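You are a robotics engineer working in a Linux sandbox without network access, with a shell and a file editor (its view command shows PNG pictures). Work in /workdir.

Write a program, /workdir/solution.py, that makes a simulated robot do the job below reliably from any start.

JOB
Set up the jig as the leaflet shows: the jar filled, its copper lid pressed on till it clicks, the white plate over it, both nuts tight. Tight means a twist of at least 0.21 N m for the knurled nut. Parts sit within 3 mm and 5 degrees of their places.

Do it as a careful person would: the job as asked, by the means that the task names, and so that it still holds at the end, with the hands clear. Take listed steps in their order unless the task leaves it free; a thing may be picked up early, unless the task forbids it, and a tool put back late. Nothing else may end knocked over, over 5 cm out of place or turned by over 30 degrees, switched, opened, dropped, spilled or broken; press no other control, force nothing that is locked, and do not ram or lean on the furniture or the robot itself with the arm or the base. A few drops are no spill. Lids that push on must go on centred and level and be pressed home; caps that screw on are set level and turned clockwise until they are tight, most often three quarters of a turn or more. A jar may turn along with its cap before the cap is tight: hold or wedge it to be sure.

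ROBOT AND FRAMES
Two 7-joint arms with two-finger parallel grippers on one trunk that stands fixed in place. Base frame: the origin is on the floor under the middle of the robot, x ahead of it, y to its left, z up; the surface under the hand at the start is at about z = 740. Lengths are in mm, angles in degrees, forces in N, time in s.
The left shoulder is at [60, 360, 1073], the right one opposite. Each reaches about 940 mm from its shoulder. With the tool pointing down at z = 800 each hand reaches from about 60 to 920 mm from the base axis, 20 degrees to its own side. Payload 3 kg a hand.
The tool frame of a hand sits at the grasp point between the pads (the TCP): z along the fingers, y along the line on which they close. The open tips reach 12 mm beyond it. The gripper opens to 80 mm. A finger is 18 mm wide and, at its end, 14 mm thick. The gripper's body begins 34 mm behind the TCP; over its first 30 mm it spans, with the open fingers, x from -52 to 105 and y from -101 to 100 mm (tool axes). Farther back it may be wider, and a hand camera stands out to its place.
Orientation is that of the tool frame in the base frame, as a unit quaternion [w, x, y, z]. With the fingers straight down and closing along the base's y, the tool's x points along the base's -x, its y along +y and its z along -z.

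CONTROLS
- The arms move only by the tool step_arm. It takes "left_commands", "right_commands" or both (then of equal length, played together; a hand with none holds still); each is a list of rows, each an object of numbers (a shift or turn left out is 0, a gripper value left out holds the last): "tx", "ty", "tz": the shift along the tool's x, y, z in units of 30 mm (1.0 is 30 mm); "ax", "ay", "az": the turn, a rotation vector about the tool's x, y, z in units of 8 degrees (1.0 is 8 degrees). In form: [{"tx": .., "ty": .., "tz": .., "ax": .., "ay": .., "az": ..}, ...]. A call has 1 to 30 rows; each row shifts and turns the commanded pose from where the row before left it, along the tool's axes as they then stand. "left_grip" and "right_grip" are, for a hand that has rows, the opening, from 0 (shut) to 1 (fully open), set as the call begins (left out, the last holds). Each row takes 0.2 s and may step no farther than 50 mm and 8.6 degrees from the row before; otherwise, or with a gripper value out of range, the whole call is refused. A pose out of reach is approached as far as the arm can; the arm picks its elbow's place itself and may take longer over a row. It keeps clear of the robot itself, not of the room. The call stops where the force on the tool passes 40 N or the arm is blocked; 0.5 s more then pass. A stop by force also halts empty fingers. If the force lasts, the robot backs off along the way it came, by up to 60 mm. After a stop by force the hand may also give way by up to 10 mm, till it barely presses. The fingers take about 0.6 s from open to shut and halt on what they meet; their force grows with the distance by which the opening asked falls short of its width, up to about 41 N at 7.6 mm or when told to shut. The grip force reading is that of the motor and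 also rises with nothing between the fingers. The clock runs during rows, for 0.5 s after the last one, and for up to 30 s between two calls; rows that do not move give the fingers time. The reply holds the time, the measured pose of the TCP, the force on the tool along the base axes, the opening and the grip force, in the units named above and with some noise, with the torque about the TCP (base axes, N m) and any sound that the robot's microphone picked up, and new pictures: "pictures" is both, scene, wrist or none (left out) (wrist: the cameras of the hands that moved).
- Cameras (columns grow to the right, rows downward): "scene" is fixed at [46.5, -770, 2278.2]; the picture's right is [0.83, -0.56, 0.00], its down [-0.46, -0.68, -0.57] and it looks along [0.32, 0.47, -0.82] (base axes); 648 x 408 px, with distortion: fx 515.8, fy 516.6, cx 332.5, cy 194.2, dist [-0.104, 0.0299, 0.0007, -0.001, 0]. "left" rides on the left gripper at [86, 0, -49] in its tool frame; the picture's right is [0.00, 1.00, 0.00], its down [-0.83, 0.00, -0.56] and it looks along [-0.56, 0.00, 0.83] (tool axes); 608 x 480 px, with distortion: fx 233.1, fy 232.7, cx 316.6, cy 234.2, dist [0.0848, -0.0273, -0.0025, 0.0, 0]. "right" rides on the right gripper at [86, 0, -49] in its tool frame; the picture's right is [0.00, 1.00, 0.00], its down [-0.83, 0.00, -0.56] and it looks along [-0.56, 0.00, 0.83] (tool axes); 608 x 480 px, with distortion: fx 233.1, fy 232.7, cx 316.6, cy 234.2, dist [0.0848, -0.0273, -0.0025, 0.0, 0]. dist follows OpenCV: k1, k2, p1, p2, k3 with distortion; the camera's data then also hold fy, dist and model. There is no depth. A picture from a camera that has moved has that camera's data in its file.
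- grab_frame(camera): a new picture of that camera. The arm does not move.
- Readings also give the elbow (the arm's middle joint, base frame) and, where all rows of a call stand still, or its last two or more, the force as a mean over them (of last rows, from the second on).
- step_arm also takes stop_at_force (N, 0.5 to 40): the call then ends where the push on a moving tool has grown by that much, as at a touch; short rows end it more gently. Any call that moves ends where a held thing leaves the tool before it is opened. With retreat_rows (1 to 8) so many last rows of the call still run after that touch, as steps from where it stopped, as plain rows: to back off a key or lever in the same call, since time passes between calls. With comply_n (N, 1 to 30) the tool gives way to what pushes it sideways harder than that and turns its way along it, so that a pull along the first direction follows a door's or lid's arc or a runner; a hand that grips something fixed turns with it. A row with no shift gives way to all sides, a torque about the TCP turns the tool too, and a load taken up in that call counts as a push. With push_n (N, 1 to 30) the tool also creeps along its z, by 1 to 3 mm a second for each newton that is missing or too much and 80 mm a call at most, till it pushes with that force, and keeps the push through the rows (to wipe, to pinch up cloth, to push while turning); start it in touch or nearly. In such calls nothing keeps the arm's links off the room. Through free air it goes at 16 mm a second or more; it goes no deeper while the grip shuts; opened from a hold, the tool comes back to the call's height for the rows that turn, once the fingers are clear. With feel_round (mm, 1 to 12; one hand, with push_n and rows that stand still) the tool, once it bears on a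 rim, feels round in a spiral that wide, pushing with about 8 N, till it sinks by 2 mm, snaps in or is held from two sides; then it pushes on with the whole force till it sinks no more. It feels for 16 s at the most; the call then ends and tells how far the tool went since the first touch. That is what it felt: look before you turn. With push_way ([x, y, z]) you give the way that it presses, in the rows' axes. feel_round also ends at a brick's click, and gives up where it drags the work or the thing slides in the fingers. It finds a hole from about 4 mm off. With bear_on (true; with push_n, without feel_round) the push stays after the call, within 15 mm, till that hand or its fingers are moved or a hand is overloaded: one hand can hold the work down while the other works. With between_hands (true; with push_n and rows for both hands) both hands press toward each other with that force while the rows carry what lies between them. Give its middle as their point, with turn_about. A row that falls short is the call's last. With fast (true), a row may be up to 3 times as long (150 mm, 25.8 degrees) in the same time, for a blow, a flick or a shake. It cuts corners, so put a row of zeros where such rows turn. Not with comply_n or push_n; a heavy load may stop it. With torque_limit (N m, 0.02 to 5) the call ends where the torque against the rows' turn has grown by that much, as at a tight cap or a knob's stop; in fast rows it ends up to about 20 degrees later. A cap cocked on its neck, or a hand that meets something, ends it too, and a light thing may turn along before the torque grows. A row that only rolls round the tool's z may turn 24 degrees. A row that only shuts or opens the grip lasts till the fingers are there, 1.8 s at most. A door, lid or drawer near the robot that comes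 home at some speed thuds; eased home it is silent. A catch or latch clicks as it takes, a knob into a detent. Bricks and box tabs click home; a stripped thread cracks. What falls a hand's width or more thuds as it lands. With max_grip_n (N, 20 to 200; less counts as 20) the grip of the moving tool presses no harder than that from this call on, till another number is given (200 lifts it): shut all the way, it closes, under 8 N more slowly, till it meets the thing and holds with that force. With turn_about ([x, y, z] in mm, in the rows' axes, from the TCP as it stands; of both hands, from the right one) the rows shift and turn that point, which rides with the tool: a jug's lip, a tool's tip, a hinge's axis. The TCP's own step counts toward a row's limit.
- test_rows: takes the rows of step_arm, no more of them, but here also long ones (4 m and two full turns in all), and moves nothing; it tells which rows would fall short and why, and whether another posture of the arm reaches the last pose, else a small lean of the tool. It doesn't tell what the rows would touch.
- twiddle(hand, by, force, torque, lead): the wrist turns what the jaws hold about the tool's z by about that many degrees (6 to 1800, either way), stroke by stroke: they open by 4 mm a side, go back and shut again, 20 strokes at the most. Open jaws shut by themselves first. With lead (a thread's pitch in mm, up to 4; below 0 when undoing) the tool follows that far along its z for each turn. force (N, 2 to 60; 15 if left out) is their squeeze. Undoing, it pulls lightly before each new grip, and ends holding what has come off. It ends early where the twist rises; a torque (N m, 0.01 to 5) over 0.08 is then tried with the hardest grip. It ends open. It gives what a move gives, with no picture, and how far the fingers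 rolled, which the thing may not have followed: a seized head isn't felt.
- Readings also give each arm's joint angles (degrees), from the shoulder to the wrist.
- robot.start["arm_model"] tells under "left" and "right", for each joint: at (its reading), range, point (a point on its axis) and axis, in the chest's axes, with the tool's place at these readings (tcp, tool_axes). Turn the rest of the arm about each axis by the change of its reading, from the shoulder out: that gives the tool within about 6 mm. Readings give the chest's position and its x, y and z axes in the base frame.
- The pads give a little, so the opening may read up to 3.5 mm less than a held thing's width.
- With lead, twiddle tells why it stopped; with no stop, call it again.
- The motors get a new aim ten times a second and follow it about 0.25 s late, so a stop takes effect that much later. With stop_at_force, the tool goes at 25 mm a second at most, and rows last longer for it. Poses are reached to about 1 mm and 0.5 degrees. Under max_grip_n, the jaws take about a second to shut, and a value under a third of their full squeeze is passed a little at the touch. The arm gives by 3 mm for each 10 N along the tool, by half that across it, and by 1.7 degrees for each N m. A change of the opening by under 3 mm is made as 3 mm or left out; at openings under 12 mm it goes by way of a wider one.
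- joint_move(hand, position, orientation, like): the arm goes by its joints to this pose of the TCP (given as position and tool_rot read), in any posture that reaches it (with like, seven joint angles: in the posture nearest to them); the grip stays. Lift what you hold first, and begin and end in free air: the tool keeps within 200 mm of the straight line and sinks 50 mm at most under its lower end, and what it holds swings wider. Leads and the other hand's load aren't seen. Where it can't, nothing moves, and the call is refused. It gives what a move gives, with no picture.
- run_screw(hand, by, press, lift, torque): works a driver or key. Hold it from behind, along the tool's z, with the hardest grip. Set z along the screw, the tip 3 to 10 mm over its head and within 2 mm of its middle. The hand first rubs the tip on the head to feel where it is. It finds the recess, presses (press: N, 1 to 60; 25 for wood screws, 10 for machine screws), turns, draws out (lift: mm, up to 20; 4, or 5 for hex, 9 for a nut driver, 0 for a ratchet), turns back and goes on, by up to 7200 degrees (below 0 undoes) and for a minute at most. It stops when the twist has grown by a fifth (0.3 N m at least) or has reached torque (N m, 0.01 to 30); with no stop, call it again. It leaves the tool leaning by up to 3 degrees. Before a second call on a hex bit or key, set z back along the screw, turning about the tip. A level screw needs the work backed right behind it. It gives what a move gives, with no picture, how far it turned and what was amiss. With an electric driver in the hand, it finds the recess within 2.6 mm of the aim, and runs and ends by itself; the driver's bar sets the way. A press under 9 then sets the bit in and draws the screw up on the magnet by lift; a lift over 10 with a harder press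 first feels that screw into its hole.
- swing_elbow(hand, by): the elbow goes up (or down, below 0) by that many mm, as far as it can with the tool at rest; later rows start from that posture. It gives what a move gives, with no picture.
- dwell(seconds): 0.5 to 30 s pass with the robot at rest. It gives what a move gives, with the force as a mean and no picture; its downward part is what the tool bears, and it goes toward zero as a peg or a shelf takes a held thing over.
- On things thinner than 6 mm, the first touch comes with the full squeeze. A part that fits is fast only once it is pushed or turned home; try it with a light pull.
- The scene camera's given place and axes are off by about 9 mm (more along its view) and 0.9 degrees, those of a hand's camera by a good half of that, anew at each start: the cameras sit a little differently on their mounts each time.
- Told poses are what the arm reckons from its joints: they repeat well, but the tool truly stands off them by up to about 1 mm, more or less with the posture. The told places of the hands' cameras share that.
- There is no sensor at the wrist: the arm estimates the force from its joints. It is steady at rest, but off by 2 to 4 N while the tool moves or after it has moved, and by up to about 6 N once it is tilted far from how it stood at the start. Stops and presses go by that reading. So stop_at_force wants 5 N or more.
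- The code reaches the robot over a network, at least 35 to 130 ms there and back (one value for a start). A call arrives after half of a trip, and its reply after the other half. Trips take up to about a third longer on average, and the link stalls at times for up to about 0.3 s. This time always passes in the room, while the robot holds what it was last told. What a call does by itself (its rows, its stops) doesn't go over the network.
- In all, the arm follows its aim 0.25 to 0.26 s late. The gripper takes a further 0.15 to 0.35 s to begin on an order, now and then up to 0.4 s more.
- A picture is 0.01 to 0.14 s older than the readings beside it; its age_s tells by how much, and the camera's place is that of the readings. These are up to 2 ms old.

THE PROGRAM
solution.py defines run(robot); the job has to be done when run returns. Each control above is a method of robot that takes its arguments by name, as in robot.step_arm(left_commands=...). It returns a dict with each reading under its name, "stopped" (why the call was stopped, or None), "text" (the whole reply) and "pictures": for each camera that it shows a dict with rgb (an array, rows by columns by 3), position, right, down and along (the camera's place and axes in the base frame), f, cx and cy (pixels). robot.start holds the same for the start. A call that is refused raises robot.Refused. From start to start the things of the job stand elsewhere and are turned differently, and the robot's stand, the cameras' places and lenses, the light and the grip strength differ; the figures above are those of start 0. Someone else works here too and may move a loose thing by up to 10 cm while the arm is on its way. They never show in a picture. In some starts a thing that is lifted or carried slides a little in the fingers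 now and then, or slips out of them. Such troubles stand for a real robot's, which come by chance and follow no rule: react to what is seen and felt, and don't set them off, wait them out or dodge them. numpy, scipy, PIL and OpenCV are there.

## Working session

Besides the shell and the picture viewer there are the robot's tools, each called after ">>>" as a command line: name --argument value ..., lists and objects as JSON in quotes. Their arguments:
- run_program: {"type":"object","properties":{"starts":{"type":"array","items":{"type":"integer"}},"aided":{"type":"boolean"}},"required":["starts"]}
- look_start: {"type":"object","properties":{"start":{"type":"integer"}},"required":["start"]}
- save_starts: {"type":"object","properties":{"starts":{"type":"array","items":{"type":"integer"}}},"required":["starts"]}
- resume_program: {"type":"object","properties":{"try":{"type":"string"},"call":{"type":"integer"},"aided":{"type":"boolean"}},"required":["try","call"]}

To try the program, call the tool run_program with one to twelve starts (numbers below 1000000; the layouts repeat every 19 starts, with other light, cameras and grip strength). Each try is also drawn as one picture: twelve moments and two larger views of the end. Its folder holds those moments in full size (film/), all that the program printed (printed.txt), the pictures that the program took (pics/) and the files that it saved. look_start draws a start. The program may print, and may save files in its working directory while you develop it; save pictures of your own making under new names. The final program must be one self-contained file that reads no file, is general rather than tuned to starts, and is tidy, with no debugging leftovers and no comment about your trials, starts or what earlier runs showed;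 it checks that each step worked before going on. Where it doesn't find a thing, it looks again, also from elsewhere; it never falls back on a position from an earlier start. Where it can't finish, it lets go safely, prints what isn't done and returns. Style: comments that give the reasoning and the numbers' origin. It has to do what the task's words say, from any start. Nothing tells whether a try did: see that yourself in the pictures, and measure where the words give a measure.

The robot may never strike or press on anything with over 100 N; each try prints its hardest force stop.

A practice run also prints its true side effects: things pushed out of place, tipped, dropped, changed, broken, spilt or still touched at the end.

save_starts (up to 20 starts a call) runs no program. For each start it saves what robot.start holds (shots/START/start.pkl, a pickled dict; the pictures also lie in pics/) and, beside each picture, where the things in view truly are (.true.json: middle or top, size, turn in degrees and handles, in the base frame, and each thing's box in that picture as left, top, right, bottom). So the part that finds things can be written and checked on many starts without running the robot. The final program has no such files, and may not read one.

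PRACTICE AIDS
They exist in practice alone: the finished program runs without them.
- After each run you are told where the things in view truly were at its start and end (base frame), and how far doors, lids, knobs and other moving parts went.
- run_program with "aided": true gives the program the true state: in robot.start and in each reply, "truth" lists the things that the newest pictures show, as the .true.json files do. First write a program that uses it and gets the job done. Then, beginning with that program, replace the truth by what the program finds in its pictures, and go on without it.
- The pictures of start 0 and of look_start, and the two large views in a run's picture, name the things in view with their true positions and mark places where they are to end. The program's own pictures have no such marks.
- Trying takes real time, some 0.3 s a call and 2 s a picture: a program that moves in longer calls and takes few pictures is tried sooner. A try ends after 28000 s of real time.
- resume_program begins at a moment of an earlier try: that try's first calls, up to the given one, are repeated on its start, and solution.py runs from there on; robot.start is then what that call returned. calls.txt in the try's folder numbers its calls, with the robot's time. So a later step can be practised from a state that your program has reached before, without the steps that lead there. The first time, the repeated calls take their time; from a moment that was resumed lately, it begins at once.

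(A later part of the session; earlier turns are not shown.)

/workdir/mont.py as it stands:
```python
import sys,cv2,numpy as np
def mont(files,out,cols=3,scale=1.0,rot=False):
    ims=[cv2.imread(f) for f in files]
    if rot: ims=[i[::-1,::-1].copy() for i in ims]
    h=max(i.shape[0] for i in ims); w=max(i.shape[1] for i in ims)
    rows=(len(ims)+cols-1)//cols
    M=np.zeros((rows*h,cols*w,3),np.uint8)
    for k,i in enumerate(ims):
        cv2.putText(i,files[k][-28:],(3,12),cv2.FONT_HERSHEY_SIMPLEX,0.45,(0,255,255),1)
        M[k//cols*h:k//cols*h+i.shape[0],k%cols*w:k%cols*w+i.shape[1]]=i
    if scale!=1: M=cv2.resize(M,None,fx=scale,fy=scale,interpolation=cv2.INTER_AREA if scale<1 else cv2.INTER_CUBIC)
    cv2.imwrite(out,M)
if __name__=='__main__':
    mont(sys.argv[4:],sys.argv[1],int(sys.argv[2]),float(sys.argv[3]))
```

View /workdir/v/a.png

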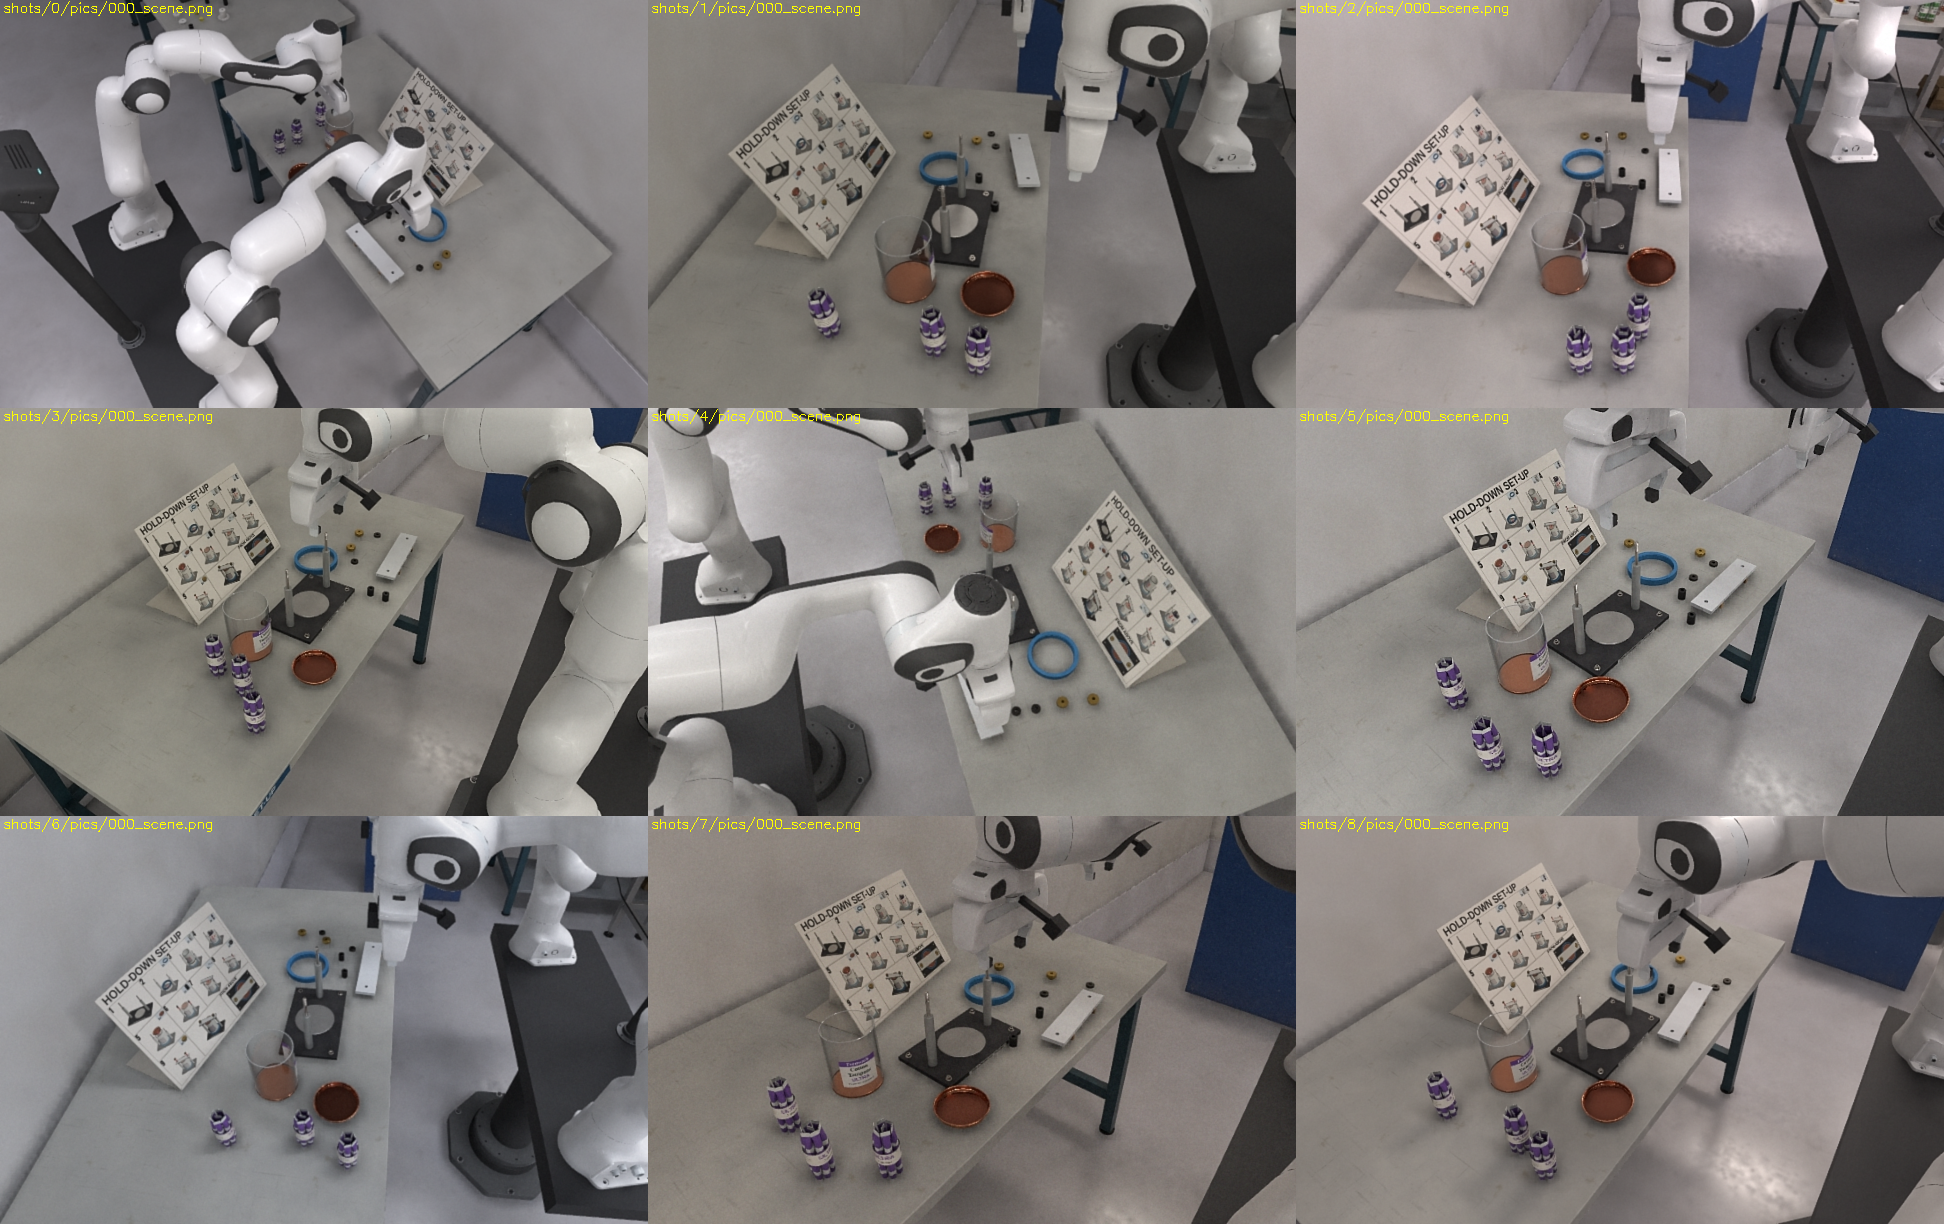

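View /workdir/v/b.png

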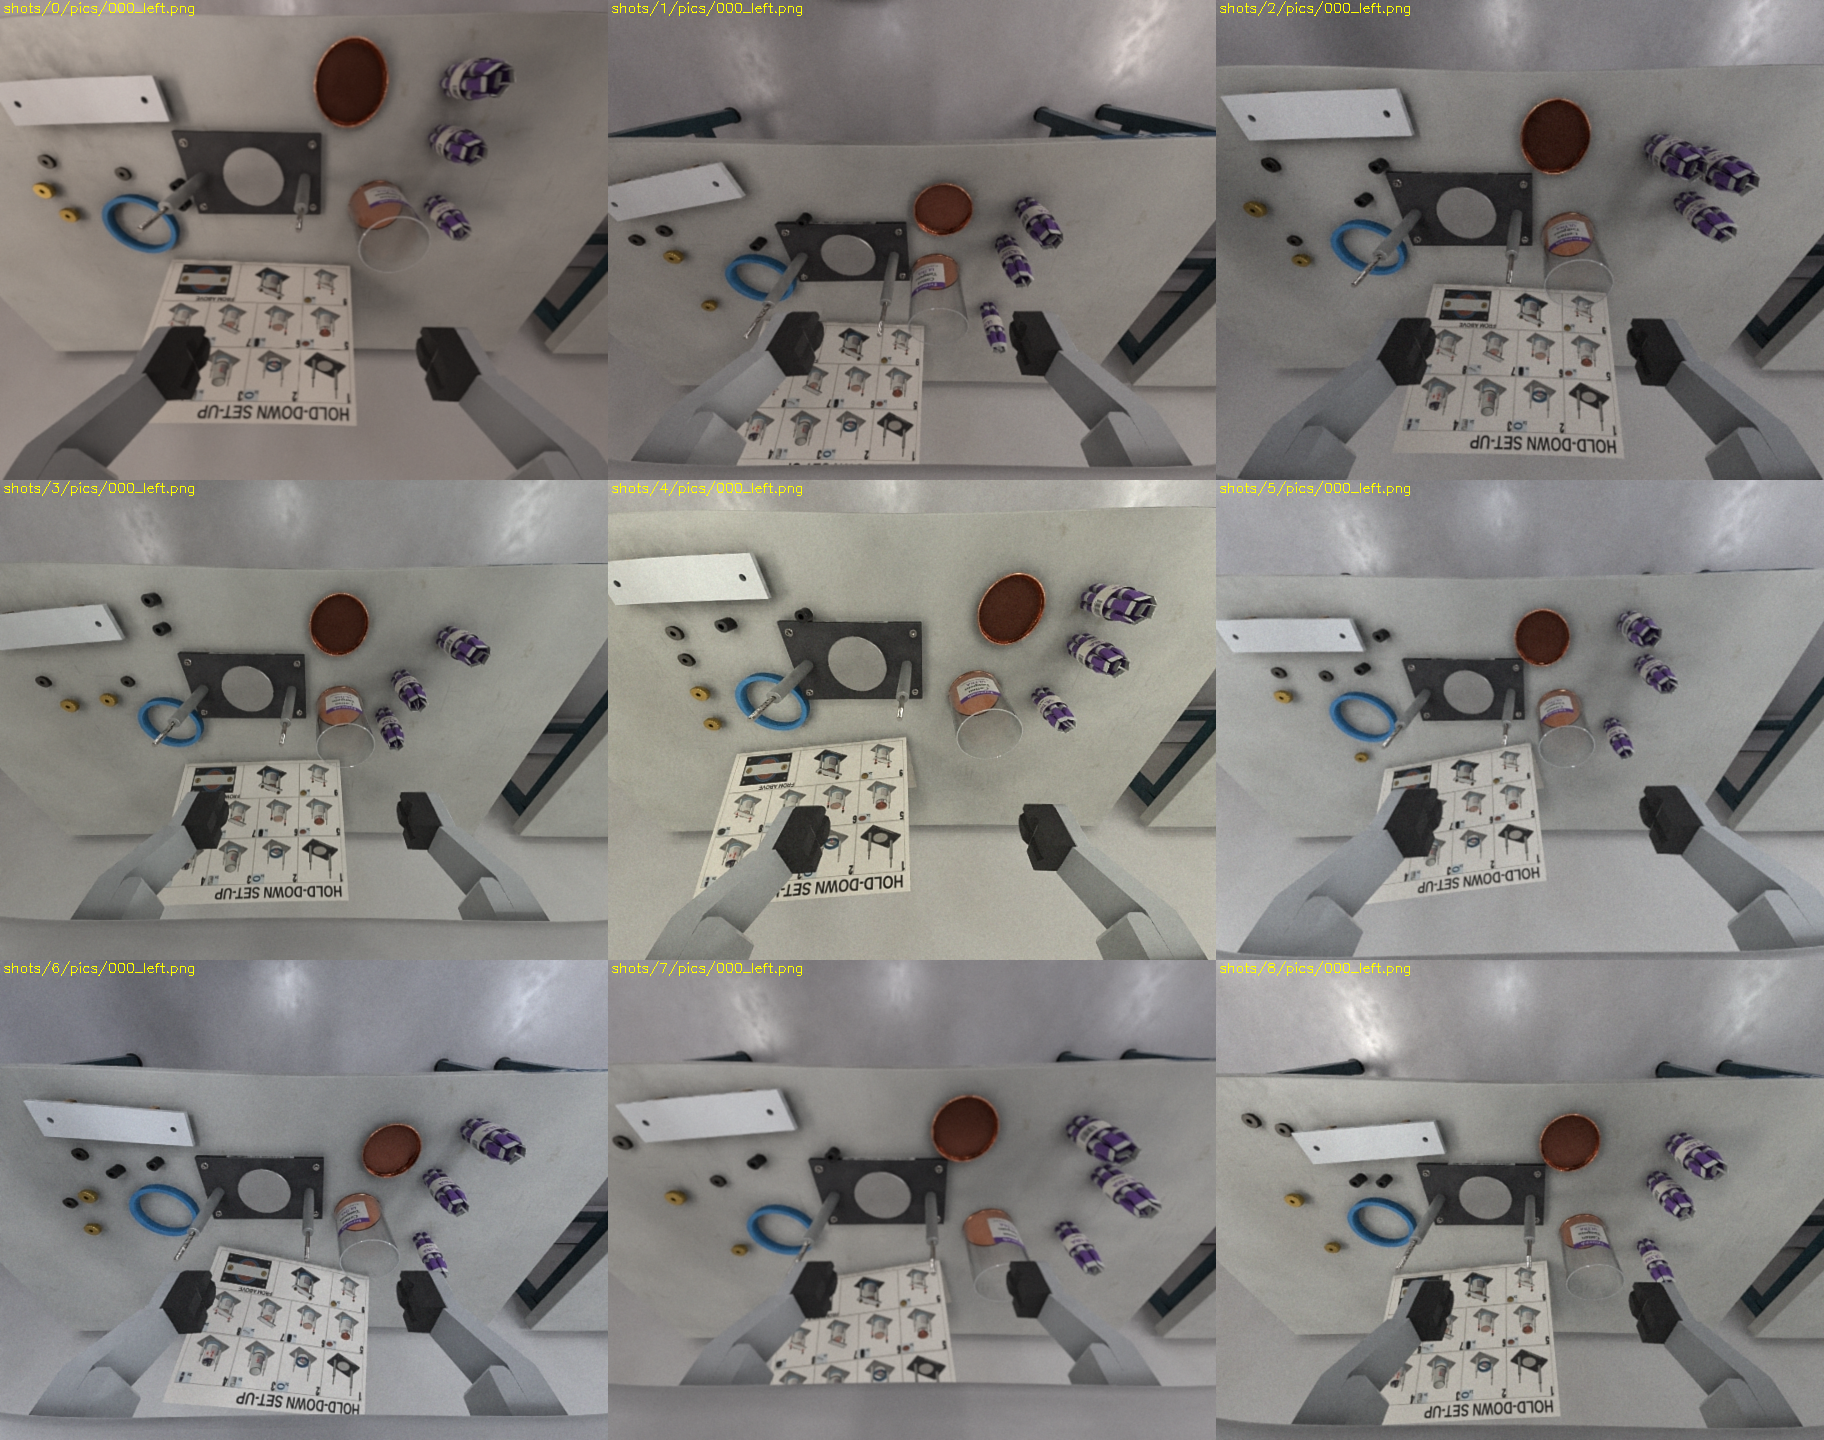

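```bash
cd /workdir; cat > geo.py <<'E'
import numpy as np, cv2, json, pickle
def K(p): return np.array([[p['f'],0,p['cx']],[0,p['fy'],p['cy']],[0,0,1.]])
def Rc(p): return np.array([p['right'],p['down'],p['along']],float).T
def proj(p,P):
    P=np.atleast_2d(np.asarray(P,float)); c=(P-np.asarray(p['position']))@Rc(p)
    return cv2.projectPoints(c,np.zeros(3),np.zeros(3),K(p),np.asarray(p['dist'],float))[0].reshape(-1,2)
def rays(p,uv):
    uv=np.asarray(uv,float).reshape(-1,1,2)
    n=cv2.undistortPointsIter(uv,K(p),np.asarray(p['dist'],float),None,None,(3,50,1e-9)).reshape(-1,2)
    d=np.c_[n,np.ones(len(n))]@Rc(p).T
    return d/np.linalg.norm(d,axis=1,keepdims=True)
def onz(p,uv,z):
    d=rays(p,uv); o=np.asarray(p['position'])
    return o+d*((z-o[2])/d[:,2])[:,None]
def tri(obs):
    A=np.zeros((3,3));b=np.zeros(3)
    for p,uv in obs:
        d=rays(p,uv)[0];M=np.eye(3)-np.outer(d,d);A+=M;b+=M@np.asarray(p['position'])
    return np.linalg.solve(A,b)
def load(f):
    p=json.load(open(f.replace('.png','.json'))); p['rgb']=cv2.imread(f)[...,::-1].copy()
    for k in ('position','right','down','along','dist'): p[k]=np.array(p[k],float)
    return p
def ortho(p,x0,x1,y0,y1,z,res=1.0):
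    xs=np.arange(x1,x0,-res); ys=np.arange(y1,y0,-res)
    X,Y=np.meshgrid(xs,ys,indexing='ij')
    uv=proj(p,np.c_[X.ravel(),Y.ravel(),np.full(X.size,z)]).astype(np.float32).reshape(*X.shape,2)
    return cv2.remap(p['rgb'],uv[...,0],uv[...,1],cv2.INTER_CUBIC)
def save(f,rgb): cv2.imwrite(f,rgb[...,::-1])
E
python3 - <<'E'
from geo import *
L=load('shots/0/pics/000_left.png');R=load('shots/0/pics/000_right.png');S=load('shots/0/pics/000_scene.png')
print(tri([(L,(171,260)),(R,(358,271))]))
print(tri([(L,(352,265)),(R,(523,277))]))
print(tri([(L,(357,425)),(R,(563,414)),(S,(417,67))]))
print(tri([(S,(494,146)),(R,(365,409))]))
save('v/a.png',np.hstack([ortho(L,500,1000,-450,550,740),]))
E
```

```text
[ 935.00592685 -166.11057686  762.61730446]
[945.61513746 251.29217226 770.58776587]
[1098.6618677   239.37706921 1016.02535744]
[1066.52302752 -180.42778301 1017.55103958]
```

View /workdir/v/a.png

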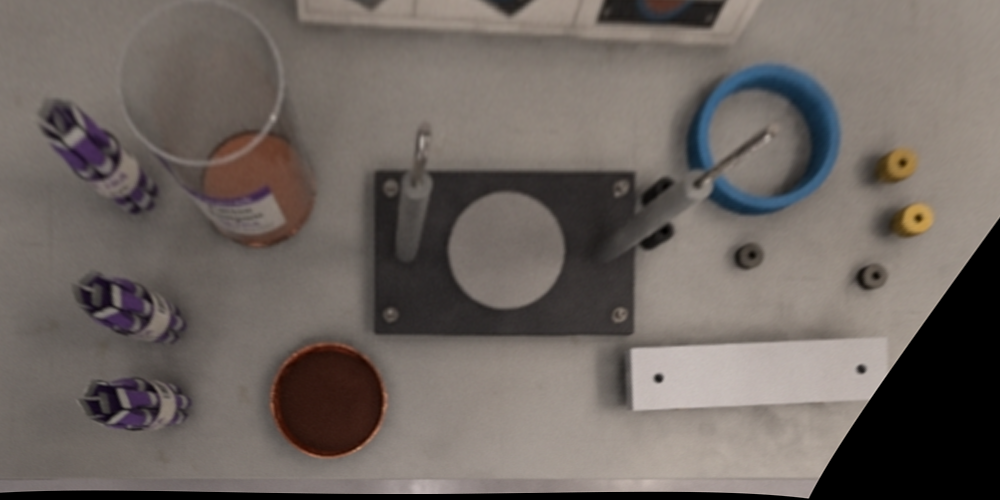

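>>> look_start --start 5

```text
time_s: 0.0
left_position: [564.3, 195.6, 1177.1]
left_tool_rot: [0.0, 0.0, 1.0, 0.0]
left_ft_force: [0.0, 0.0, 0.0]
left_wrist_torque: [0.0, 0.0, 0.0]
left_gripper_width: 80.0
left_finger_force: 0.1
left_joint angles: [10.7, -5.9, 7.0, 109.7, 0.7, 76.2, 17.5]
left_elbow: [105.9, 340.9, 1396.0]
right_position: [485.3, -272.1, 1129.2]
right_tool_rot: [0.0, 0.0, 1.0, 0.0]
right_ft_force: [0.0, 0.0, 0.0]
right_wrist_torque: [0.0, 0.0, 0.0]
right_gripper_width: 80.0
right_finger_force: 0.1
right_joint angles: [5.5, -22.1, 5.4, 133.0, 2.2, 69.1, 9.8]
right_elbow: [16.8, -356.0, 1396.8]
chest position: [0.0, -0.1, 1072.8]
chest axes: [[1.0, 0.0, 0.0], [0.0, 1.0, 0.0], [0.0, 0.0, 1.0]]
pictures: runs/002_start5/pics/000_scene.png, runs/002_start5/pics/000_right.png, runs/002_start5/pics/000_left.png
```

```bash
cd /workdir; cat > lib0.py <<'E'
import numpy as np, cv2, json, pickle
from scipy.spatial.transform import Rotation as Rot
def qmat(q): return Rot.from_quat([q[1],q[2],q[3],q[0]]).as_matrix()
def matq(R):
    q=Rot.from_matrix(R).as_quat(); return [float(q[3]),float(q[0]),float(q[1]),float(q[2])]
def rv(v): return Rot.from_rotvec(np.radians(np.asarray(v,float))).as_matrix()
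DOWN=np.diag([-1.,1,-1])
def down(yaw=0,pitch=0,roll=0):
    "pitch>0: fingers point forward"
    return rv([0,0,yaw])@rv([roll,0,0])@rv([0,-pitch,0])@DOWN
CAM=np.array([86.,0,-49])
class Bot:
    def __init__(s,robot):
        s.r=robot; s.last=dict(robot.start); s.n=0
    def note(s,rep):
        s.last.update(rep); return rep
    def pos(s,h): return np.array(s.last[h+'_position'],float)
    def rot(s,h): return qmat(s.last[h+'_tool_rot'])
    def rows(s,p,R,p1,R1,step=40,turn=8):
        w=Rot.from_matrix(R.T@R1).as_rotvec(degrees=True)
        n=max(1,int(np.ceil(max(np.linalg.norm(p1-p)/step,np.linalg.norm(w)/turn))))
        out=[];Rc=R
        for i in range(n):
            t=Rc.T@(p1-p)/n/30; a=w/n/8
            out.append(dict(tx=t[0],ty=t[1],tz=t[2],ax=a[0],ay=a[1],az=a[2])); Rc=Rc@rv(w/n)
        return [{k:float(v) for k,v in r.items()} for r in out]
    def call(s,h,rows,grip=None,**kw):
        a={h+'_commands':rows}
        if grip is not None: a[h+'_grip']=float(grip)/80
        return s.note(s.r.step_arm(**a,**kw))
    def move(s,h,p,R=None,step=40,turn=8,grip=None,still=0,**kw):
        R0=s.rot(h); R=R0 if R is None else R
        rows=s.rows(s.pos(h),R0,np.asarray(p,float),R,step,turn)+[{}]*still
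        while rows:
            rep=s.call(h,rows[:30],grip,**kw); rows=rows[30:]
            if rep['stopped']: print('STOP',rep['stopped']); break
        return rep
    def show(s,h,tag=''):
        l=s.last
        print(tag,'t',l['time_s'],l[h+'_position'],np.round(Rot.from_matrix(s.rot(h)@DOWN.T).as_rotvec(degrees=True),1),'F',l[h+'_ft_force'],'T',l[h+'_wrist_torque'],'w',l[h+'_gripper_width'],'ff',l[h+'_finger_force'],'J',l[h+'_joint angles'],l['stopped'])
    def pic(s,c):
        return s.note(s.r.grab_frame(camera=c))['pictures'][c]
    def grip(s,h,w,**kw): return s.call(h,[{}],w,**kw)
E
cat > exp.py <<'E'
def run(robot):
    b=Bot(robot)
    print(dir(robot))
    b.move('right',[520,-380,1150],down())
    R=down(0,22)
    for c in ([830,130,1040],[830,35,1040],[830,-60,1040]):
        rep=b.move('left',np.array(c)-R@CAM,R); b.show('left'); b.pic('left')
    print(rep['text'])
    R=down(0,5)
    for c in ([850,-60,1000],[850,35,1000],[850,130,1000]):
        b.move('left',np.array(c)-R@CAM,R); b.show('left'); b.pic('left')
    b.move('left',[850,130,1100],down())
    b.move('left',[650,35,1100],down(0,-34)); b.show('left'); b.pic('left')
    b.move('left',[600,230,880],down(0,0)); b.show('left'); rep=robot.grab_frame(camera='left'); print(rep['text'], rep.keys())
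    b.move('left',[600,230,800],down(0,0)); b.show('left'); b.pic('left')
    b.move('left',[600,230,1000],down(0,0)); b.show('left'); b.pic('left')
    b.move('left',[800,280,950],down(0,0)); b.show('left'); b.pic('left')
    b.move('left',[670,380,930],down(0,0)); b.show('left'); b.pic('left')
    b.move('right',[720,-310,900],down()); b.pic('right')
    b.move('right',[770,-330,800],down()); b.pic('right')
    b.move('right',[820,-200,850],down()); b.pic('right')
    b.move('right',[620,-200,850],down()); b.pic('right')
    b.move('right',[620,-200,1000],down()); b.pic('right')
    b.move('right',[720,-55,1000],down()); b.pic('right')
E
cat lib0.py exp.py > solution.py
```

```text
(no output)
```

>>> run_program --starts '[0]' --aided true

```text
start 0: the program ran to its end; ended at 31 s after 38 calls; force stops 0; side effects: none; picture: runs/003_start0/film.png
truly, at the start (base frame, mm): nest ring middle [847.0, -197.0, 749.0], turned -87.0 degrees; sample jar middle [804.0, 288.0, 811.0], turned -93.0 degrees; white hold-down plate middle [623.0, -185.0, 759.0], turned -87.0 degrees; sample bundle middle [593.0, 373.0, 795.0], turned -76.0 degrees; sample bundle middle [672.0, 378.0, 795.0], turned -93.0 degrees; sample bundle middle [798.0, 405.0, 795.0], turned -75.0 degrees; black spacer middle [795.0, -95.0, 752.0], turned -103.0 degrees; thick washer middle [739.0, -190.0, 744.0], turned -121.0 degrees; black spacer middle [755.0, -94.0, 752.0], turned -112.0 degrees; thick washer middle [719.0, -311.0, 744.0], turned -70.0 degrees; copper sample lid middle [598.0, 219.0, 747.0], turned -93.0 degrees; knurled nut middle [771.0, -340.0, 748.0], turned -84.0 degrees; knurled nut middle [823.0, -324.0, 748.0], turned -81.0 degrees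; plate rest middle [623.0, -185.0, 747.0], turned -87.0 degrees
truly, at the end (base frame, mm): nest ring middle [847.0, -197.0, 749.0], turned -87.0 degrees; sample jar middle [804.0, 288.0, 811.0], turned -93.0 degrees; white hold-down plate middle [623.0, -185.0, 759.0], turned -87.0 degrees; sample bundle middle [593.0, 373.0, 795.0], turned -76.0 degrees; sample bundle middle [672.0, 378.0, 795.0], turned -93.0 degrees; sample bundle middle [798.0, 405.0, 795.0], turned -75.0 degrees; black spacer middle [795.0, -95.0, 752.0], turned -103.0 degrees; thick washer middle [739.0, -190.0, 744.0], turned -121.0 degrees; black spacer middle [755.0, -94.0, 752.0], turned -112.0 degrees; thick washer middle [719.0, -311.0, 744.0], turned -70.0 degrees; copper sample lid middle [598.0, 219.0, 747.0], turned -93.0 degrees; knurled nut middle [771.0, -340.0, 748.0], turned -84.0 degrees; knurled nut middle [823.0, -324.0, 748.0], turned -81.0 degrees; leaflet middle [1048.0, 33.0, 873.0], turned -93.0 degrees
5 [880.5, 131.0, 1045.2] [  0.1 -18.4   0. ] F [-1.4, 2.3, -2.0] T [-0.12, -0.2, 0.07] w 80.0 ff 0.1 J [16.4, 64.2, 1.2, 26.4, -6.7, 71.9, 17.8] None
time_s: 5.5
left_position: [880.5, 131.0, 1045.2]
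left_tool_rot: [0.16, 0.0, 0.987, 0.001]
left_ft_force: [-1.4, 2.3, -2.0]
left_wrist_torque: [-0.12, -0.2, 0.07]
left_gripper_width: 80.0
left_finger_force: 0.1
left_joint angles: [16.4, 64.2, 1.2, 26.4, -6.7, 71.9, 17.8]
left_elbow: [367.1, 267.9, 1135.9]
left hand out of reach, approached as far as the arm can: row 1 (row 1: the arm is stretched; short by 31.0 mm and 1.0 degrees)
right_position: [519.9, -379.8, 1150.3]
right_tool_rot: [0.0, 0.001, 1.0, 0.0]
right_ft_force: [-1.7, -0.4, 0.1]
right_wrist_torque: [-0.04, 0.04, 0.2]
right_gripper_width: 80.0
right_finger_force: 0.0
right_joint angles: [0.9, -17.8, -3.0, 126.1, -0.9, 71.7, -1.6]
right_elbow: [41.9, -365.0, 1398.9]
left joints allow a turn about the tool's z of: [230.0, -100.0]
chest position: [-0.3, -0.0, 1073.2]
chest axes: [[1.0, 0.0, 0.0], [0.0, 1.0, 0.0], [0.0, 0.0, 1.0]]
 t 6.4 [880.0, 130.2, 1043.8] [  0.1 -18.3   0. ] F [-3.4, 3.0, -1.0] T [-0.17, -0.34, 0.09] w 80.0 ff 0.0 J [16.4, 64.2, 1.2, 26.5, -6.7, 71.9, 17.9] None
 t 7.4 [880.0, 130.3, 1043.9] [  0.1 -18.3   0. ] F [-3.4, 3.0, -0.9] T [-0.16, -0.34, 0.08] w 80.0 ff 0.1 J [16.4, 64.2, 1.2, 26.5, -6.7, 71.9, 17.9] None
 t 8.3 [880.1, 130.2, 1042.6] [  0.1 -18.2   0. ] F [-1.7, 0.6, -0.8] T [0.07, -0.19, 0.22] w 80.0 ff 0.1 J [16.4, 64.3, 1.2, 26.4, -6.7, 71.9, 17.9] None
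 t 10.3 [822.2, 108.2, 1056.6] [ 0.  -5.6  0.1] F [-0.8, 1.3, 0.7] T [0.05, -0.18, 0.02] w 80.0 ff 0.0 J [18.3, 60.8, 1.7, 26.8, -3.3, 87.2, 19.1] None
 t 13.1 [600.2, 230.8, 880.8] [-0.3 -0.2 -0.1] F [-1.0, 1.8, -0.4] T [-0.03, -0.2, 0.13] w 80.0 ff 0.0 J [15.6, 17.5, -2.2, 126.5, 1.6, 35.7, 12.2] None
taken dict_keys(['stopped', 'text', 'taken', 'truth', 'pictures'])
 t 14.4 [599.4, 230.3, 800.0] [ 0.3  0.1 -0.1] F [-2.7, 1.0, -0.1] T [-0.06, -0.25, -0.04] w 80.0 ff 0.0 J [15.8, 28.0, -2.1, 125.3, 1.5, 26.9, 12.5] None
 t 16.4 [600.3, 230.6, 999.2] [ 0.2  0.2 -0.1] F [-2.2, 0.5, 0.4] T [0.02, -0.36, -0.01] w 80.0 ff 0.1 J [15.8, 6.0, -2.3, 122.1, 0.1, 52.2, 13.4] None
 t 18.3 [800.7, 280.4, 950.9] [-0.3  0.2  0.2] F [-2.7, 0.7, -0.2] T [-0.1, -0.29, -0.06] w 80.0 ff 0.0 J [8.5, 43.0, -3.6, 72.5, 3.1, 64.8, 4.9] None
 t 20.0 [668.9, 379.9, 928.6] [-0.3 -0.3 -0.2] F [-1.1, -0.4, 0.0] T [0.3, -0.43, 0.04] w 80.0 ff 0.1 J [3.3, 20.2, -5.5, 113.7, 3.2, 45.9, -4.3] None
```

```bash
cd /workdir; ls runs/003_start0 runs/003_start0/pics; head -c 2500 runs/003_start0/printed.txt; cat runs/003_start0/calls.txt | cut -c1-200 | head -20; python3 - <<'E'
import glob
from mont import mont
f=sorted(glob.glob('runs/003_start0/pics/*_left.png'))
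mont(f[1:7],'v/a.png',3,1,True)
mont(f[7:],'v/b.png',3,1,True)
f=sorted(glob.glob('runs/003_start0/pics/*_right.png'))
mont(f[1:],'v/c.png',3,1,True)
E
```

```text
runs/003_start0:
calls.txt
film
film.png
pics
printed.txt
solution.py

runs/003_start0/pics:
000_left.json
000_left.png
000_right.json
000_right.png
000_scene.json
000_scene.png
003_left.json
003_left.png
005_left.json
005_left.png
008_left.json
008_left.png
010_left.json
010_left.png
012_left.json
012_left.png
014_left.json
014_left.png
017_left.json
017_left.png
020_left.json
020_left.png
022_left.json
022_left.png
024_left.json
024_left.png
027_left.json
027_left.png
029_left.json
029_left.png
031_right.json
031_right.png
034_right.json
034_right.png
036_right.json
036_right.png
038_right.json
038_right.png
040_right.json
040_right.png
043_right.json
043_right.png
['Refused', '__class__', '__delattr__', '__dict__', '__dir__', '__doc__', '__eq__', '__firstlineno__', '__format__', '__ge__', '__getattr__', '__getattribute__', '__getstate__', '__gt__', '__hash__', '__init__', '__init_subclass__', '__le__', '__lt__', '__module__', '__ne__', '__new__', '__reduce__', '__reduce_ex__', '__repr__', '__setattr__', '__sizeof__', '__static_attributes__', '__str__', '__subclasshook__', '__weakref__', '_answer', '_n', 'start']
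 t 3.7 [880.6, 136.4, 1046.0] [  0.1 -18.1  -0.1] F [-1.2, 0.2, 0.3] T [0.1, -0.15, 0.13] w 80.0 ff 0.0 J [16.0, 65.5, 1.5, 23.7, -6.8, 73.5, 17.3] None
 t 4.6 [880.8, 133.8, 1045.1] [  0.1 -18.3   0. ] F [-0.8, -0.7, -1.0] T [0.09, -0.19, 0.16] w 80.0 ff 0.1 J [16.1, 64.7, 1.4, 25.5, -6.7, 72.4, 17.6] None
 t 5.5 [880.5, 131.0, 1045.2] [  0.1 -18.4   0. ] F [-1.4, 2.3, -2.0] T [-0.12, -0.2, 0.07] w 80.0 ff 0.1 J [16.4, 64.2, 1.2, 26.4, -6.7, 71.9, 17.8] None
time_s: 5.5
left_position: [880.5, 131.0, 1045.2]
left_tool_rot: [0.16, 0.0, 0.987, 0.001]
left_ft_force: [-1.4, 2.3, -2.0]
left_wrist_torque: [-0.12, -0.2, 0.07]
left_gripper_width: 80.0
left_finger_force: 0.1
left_joint angles: [16.4, 64.2, 1.2, 26.4, -6.7, 71.9, 17.8]
left_elbow: [367.1, 267.9, 1135.9]
left hand out of reach, approached as far as the arm can: row 1 (row 1: the arm is stretched; short by 31.0 mm and 1.0 degrees)
right_position: [519.9, -379.8, 1150.3]
right_tool_rot: [0.0, 0.001, 1.0, 0.0]
right_ft_force: [-1.7, -0.4, 0.1]
right_wrist_torque: [-0.04, 0.04, 0.2]
right_gripper_width: 80.0
right_finger_force: 0.0
right_joint angles: [0.9, -17.8, -3.0, 126.1, -0.9, 71.7, -1.6]
right_elbow: [41.9, -365.0, 1398.9]
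left joints allow a turn about the tool's z of: [230.0, -100.0]
chest position: [-0.3, -0.0, 1073.2]
chest axes: [[1.0, 0.0, 0.0], [0.0, 1.0, 0.0], [0.0, 0.0, 1.0]]
 t 6.4 [880.0, 130.2, 1043.8] [  0.1 -18.3   0. ] F [-3.4, 3.0, -1.0] T [-0.17, -0.34, 0.09] w 80.0 ff 0.0 J [16.4, 64.2, 1.2, 26.5, -6.7, 71.9, 17.9] None
 t 7.4 [880.0, 130.3, 1043.9] [  0.1 -18.3   0. ] F [-3.4, 3.0, -0.9] T [-0.16, -0.34, 0.08] w 80.0 ff 0.1 J [16.4, 64.2, 1.2, 26.5, -6.7, 71.9, 17.9] None
 t 8.3 [880.1, 130.2, 1042.6] [  0.1 -18.2   0. ] F [-1.7, 0.6, -0.8] T [0.07, -0.19, 0.22] w 80.0 ff 0.1 J [16.4, 64.3, 1.2, 26.4, -6.7, 71.9, 17.9] None
 t 10.3 [822.2, 108.2, 1056.6] [ 0.  -5.6  0.1] F [-0.8, 1.3, 0.7] T [0.05, -0.18, 0.02] w 80.0 ff 0.0 J [18.3, 60.8, 1.7, 26.8, -3.3, 87.2, 19.1] None
 t 13.1 [600.2, 230.8, 880.8] [-0.3 -0.2 -0.1] F [-1.0, 1.1 1.4 s step_arm
2 3.7 s step_arm
3 3.8 s grab_frame
4 4.6 s step_arm
5 4.7 s grab_frame
6 5.5 s step_arm
7 5.6 s grab_frame
8 6.4 s step_arm
9 6.5 s grab_frame
10 7.4 s step_arm
11 7.5 s grab_frame
12 8.3 s step_arm
13 8.4 s grab_frame
14 9.3 s step_arm
15 10.3 s step_arm
16 10.4 s grab_frame
17 13.1 s step_arm
18 13.2 s grab_frame
19 14.4 s step_arm
20 14.6 s grab_frame
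```

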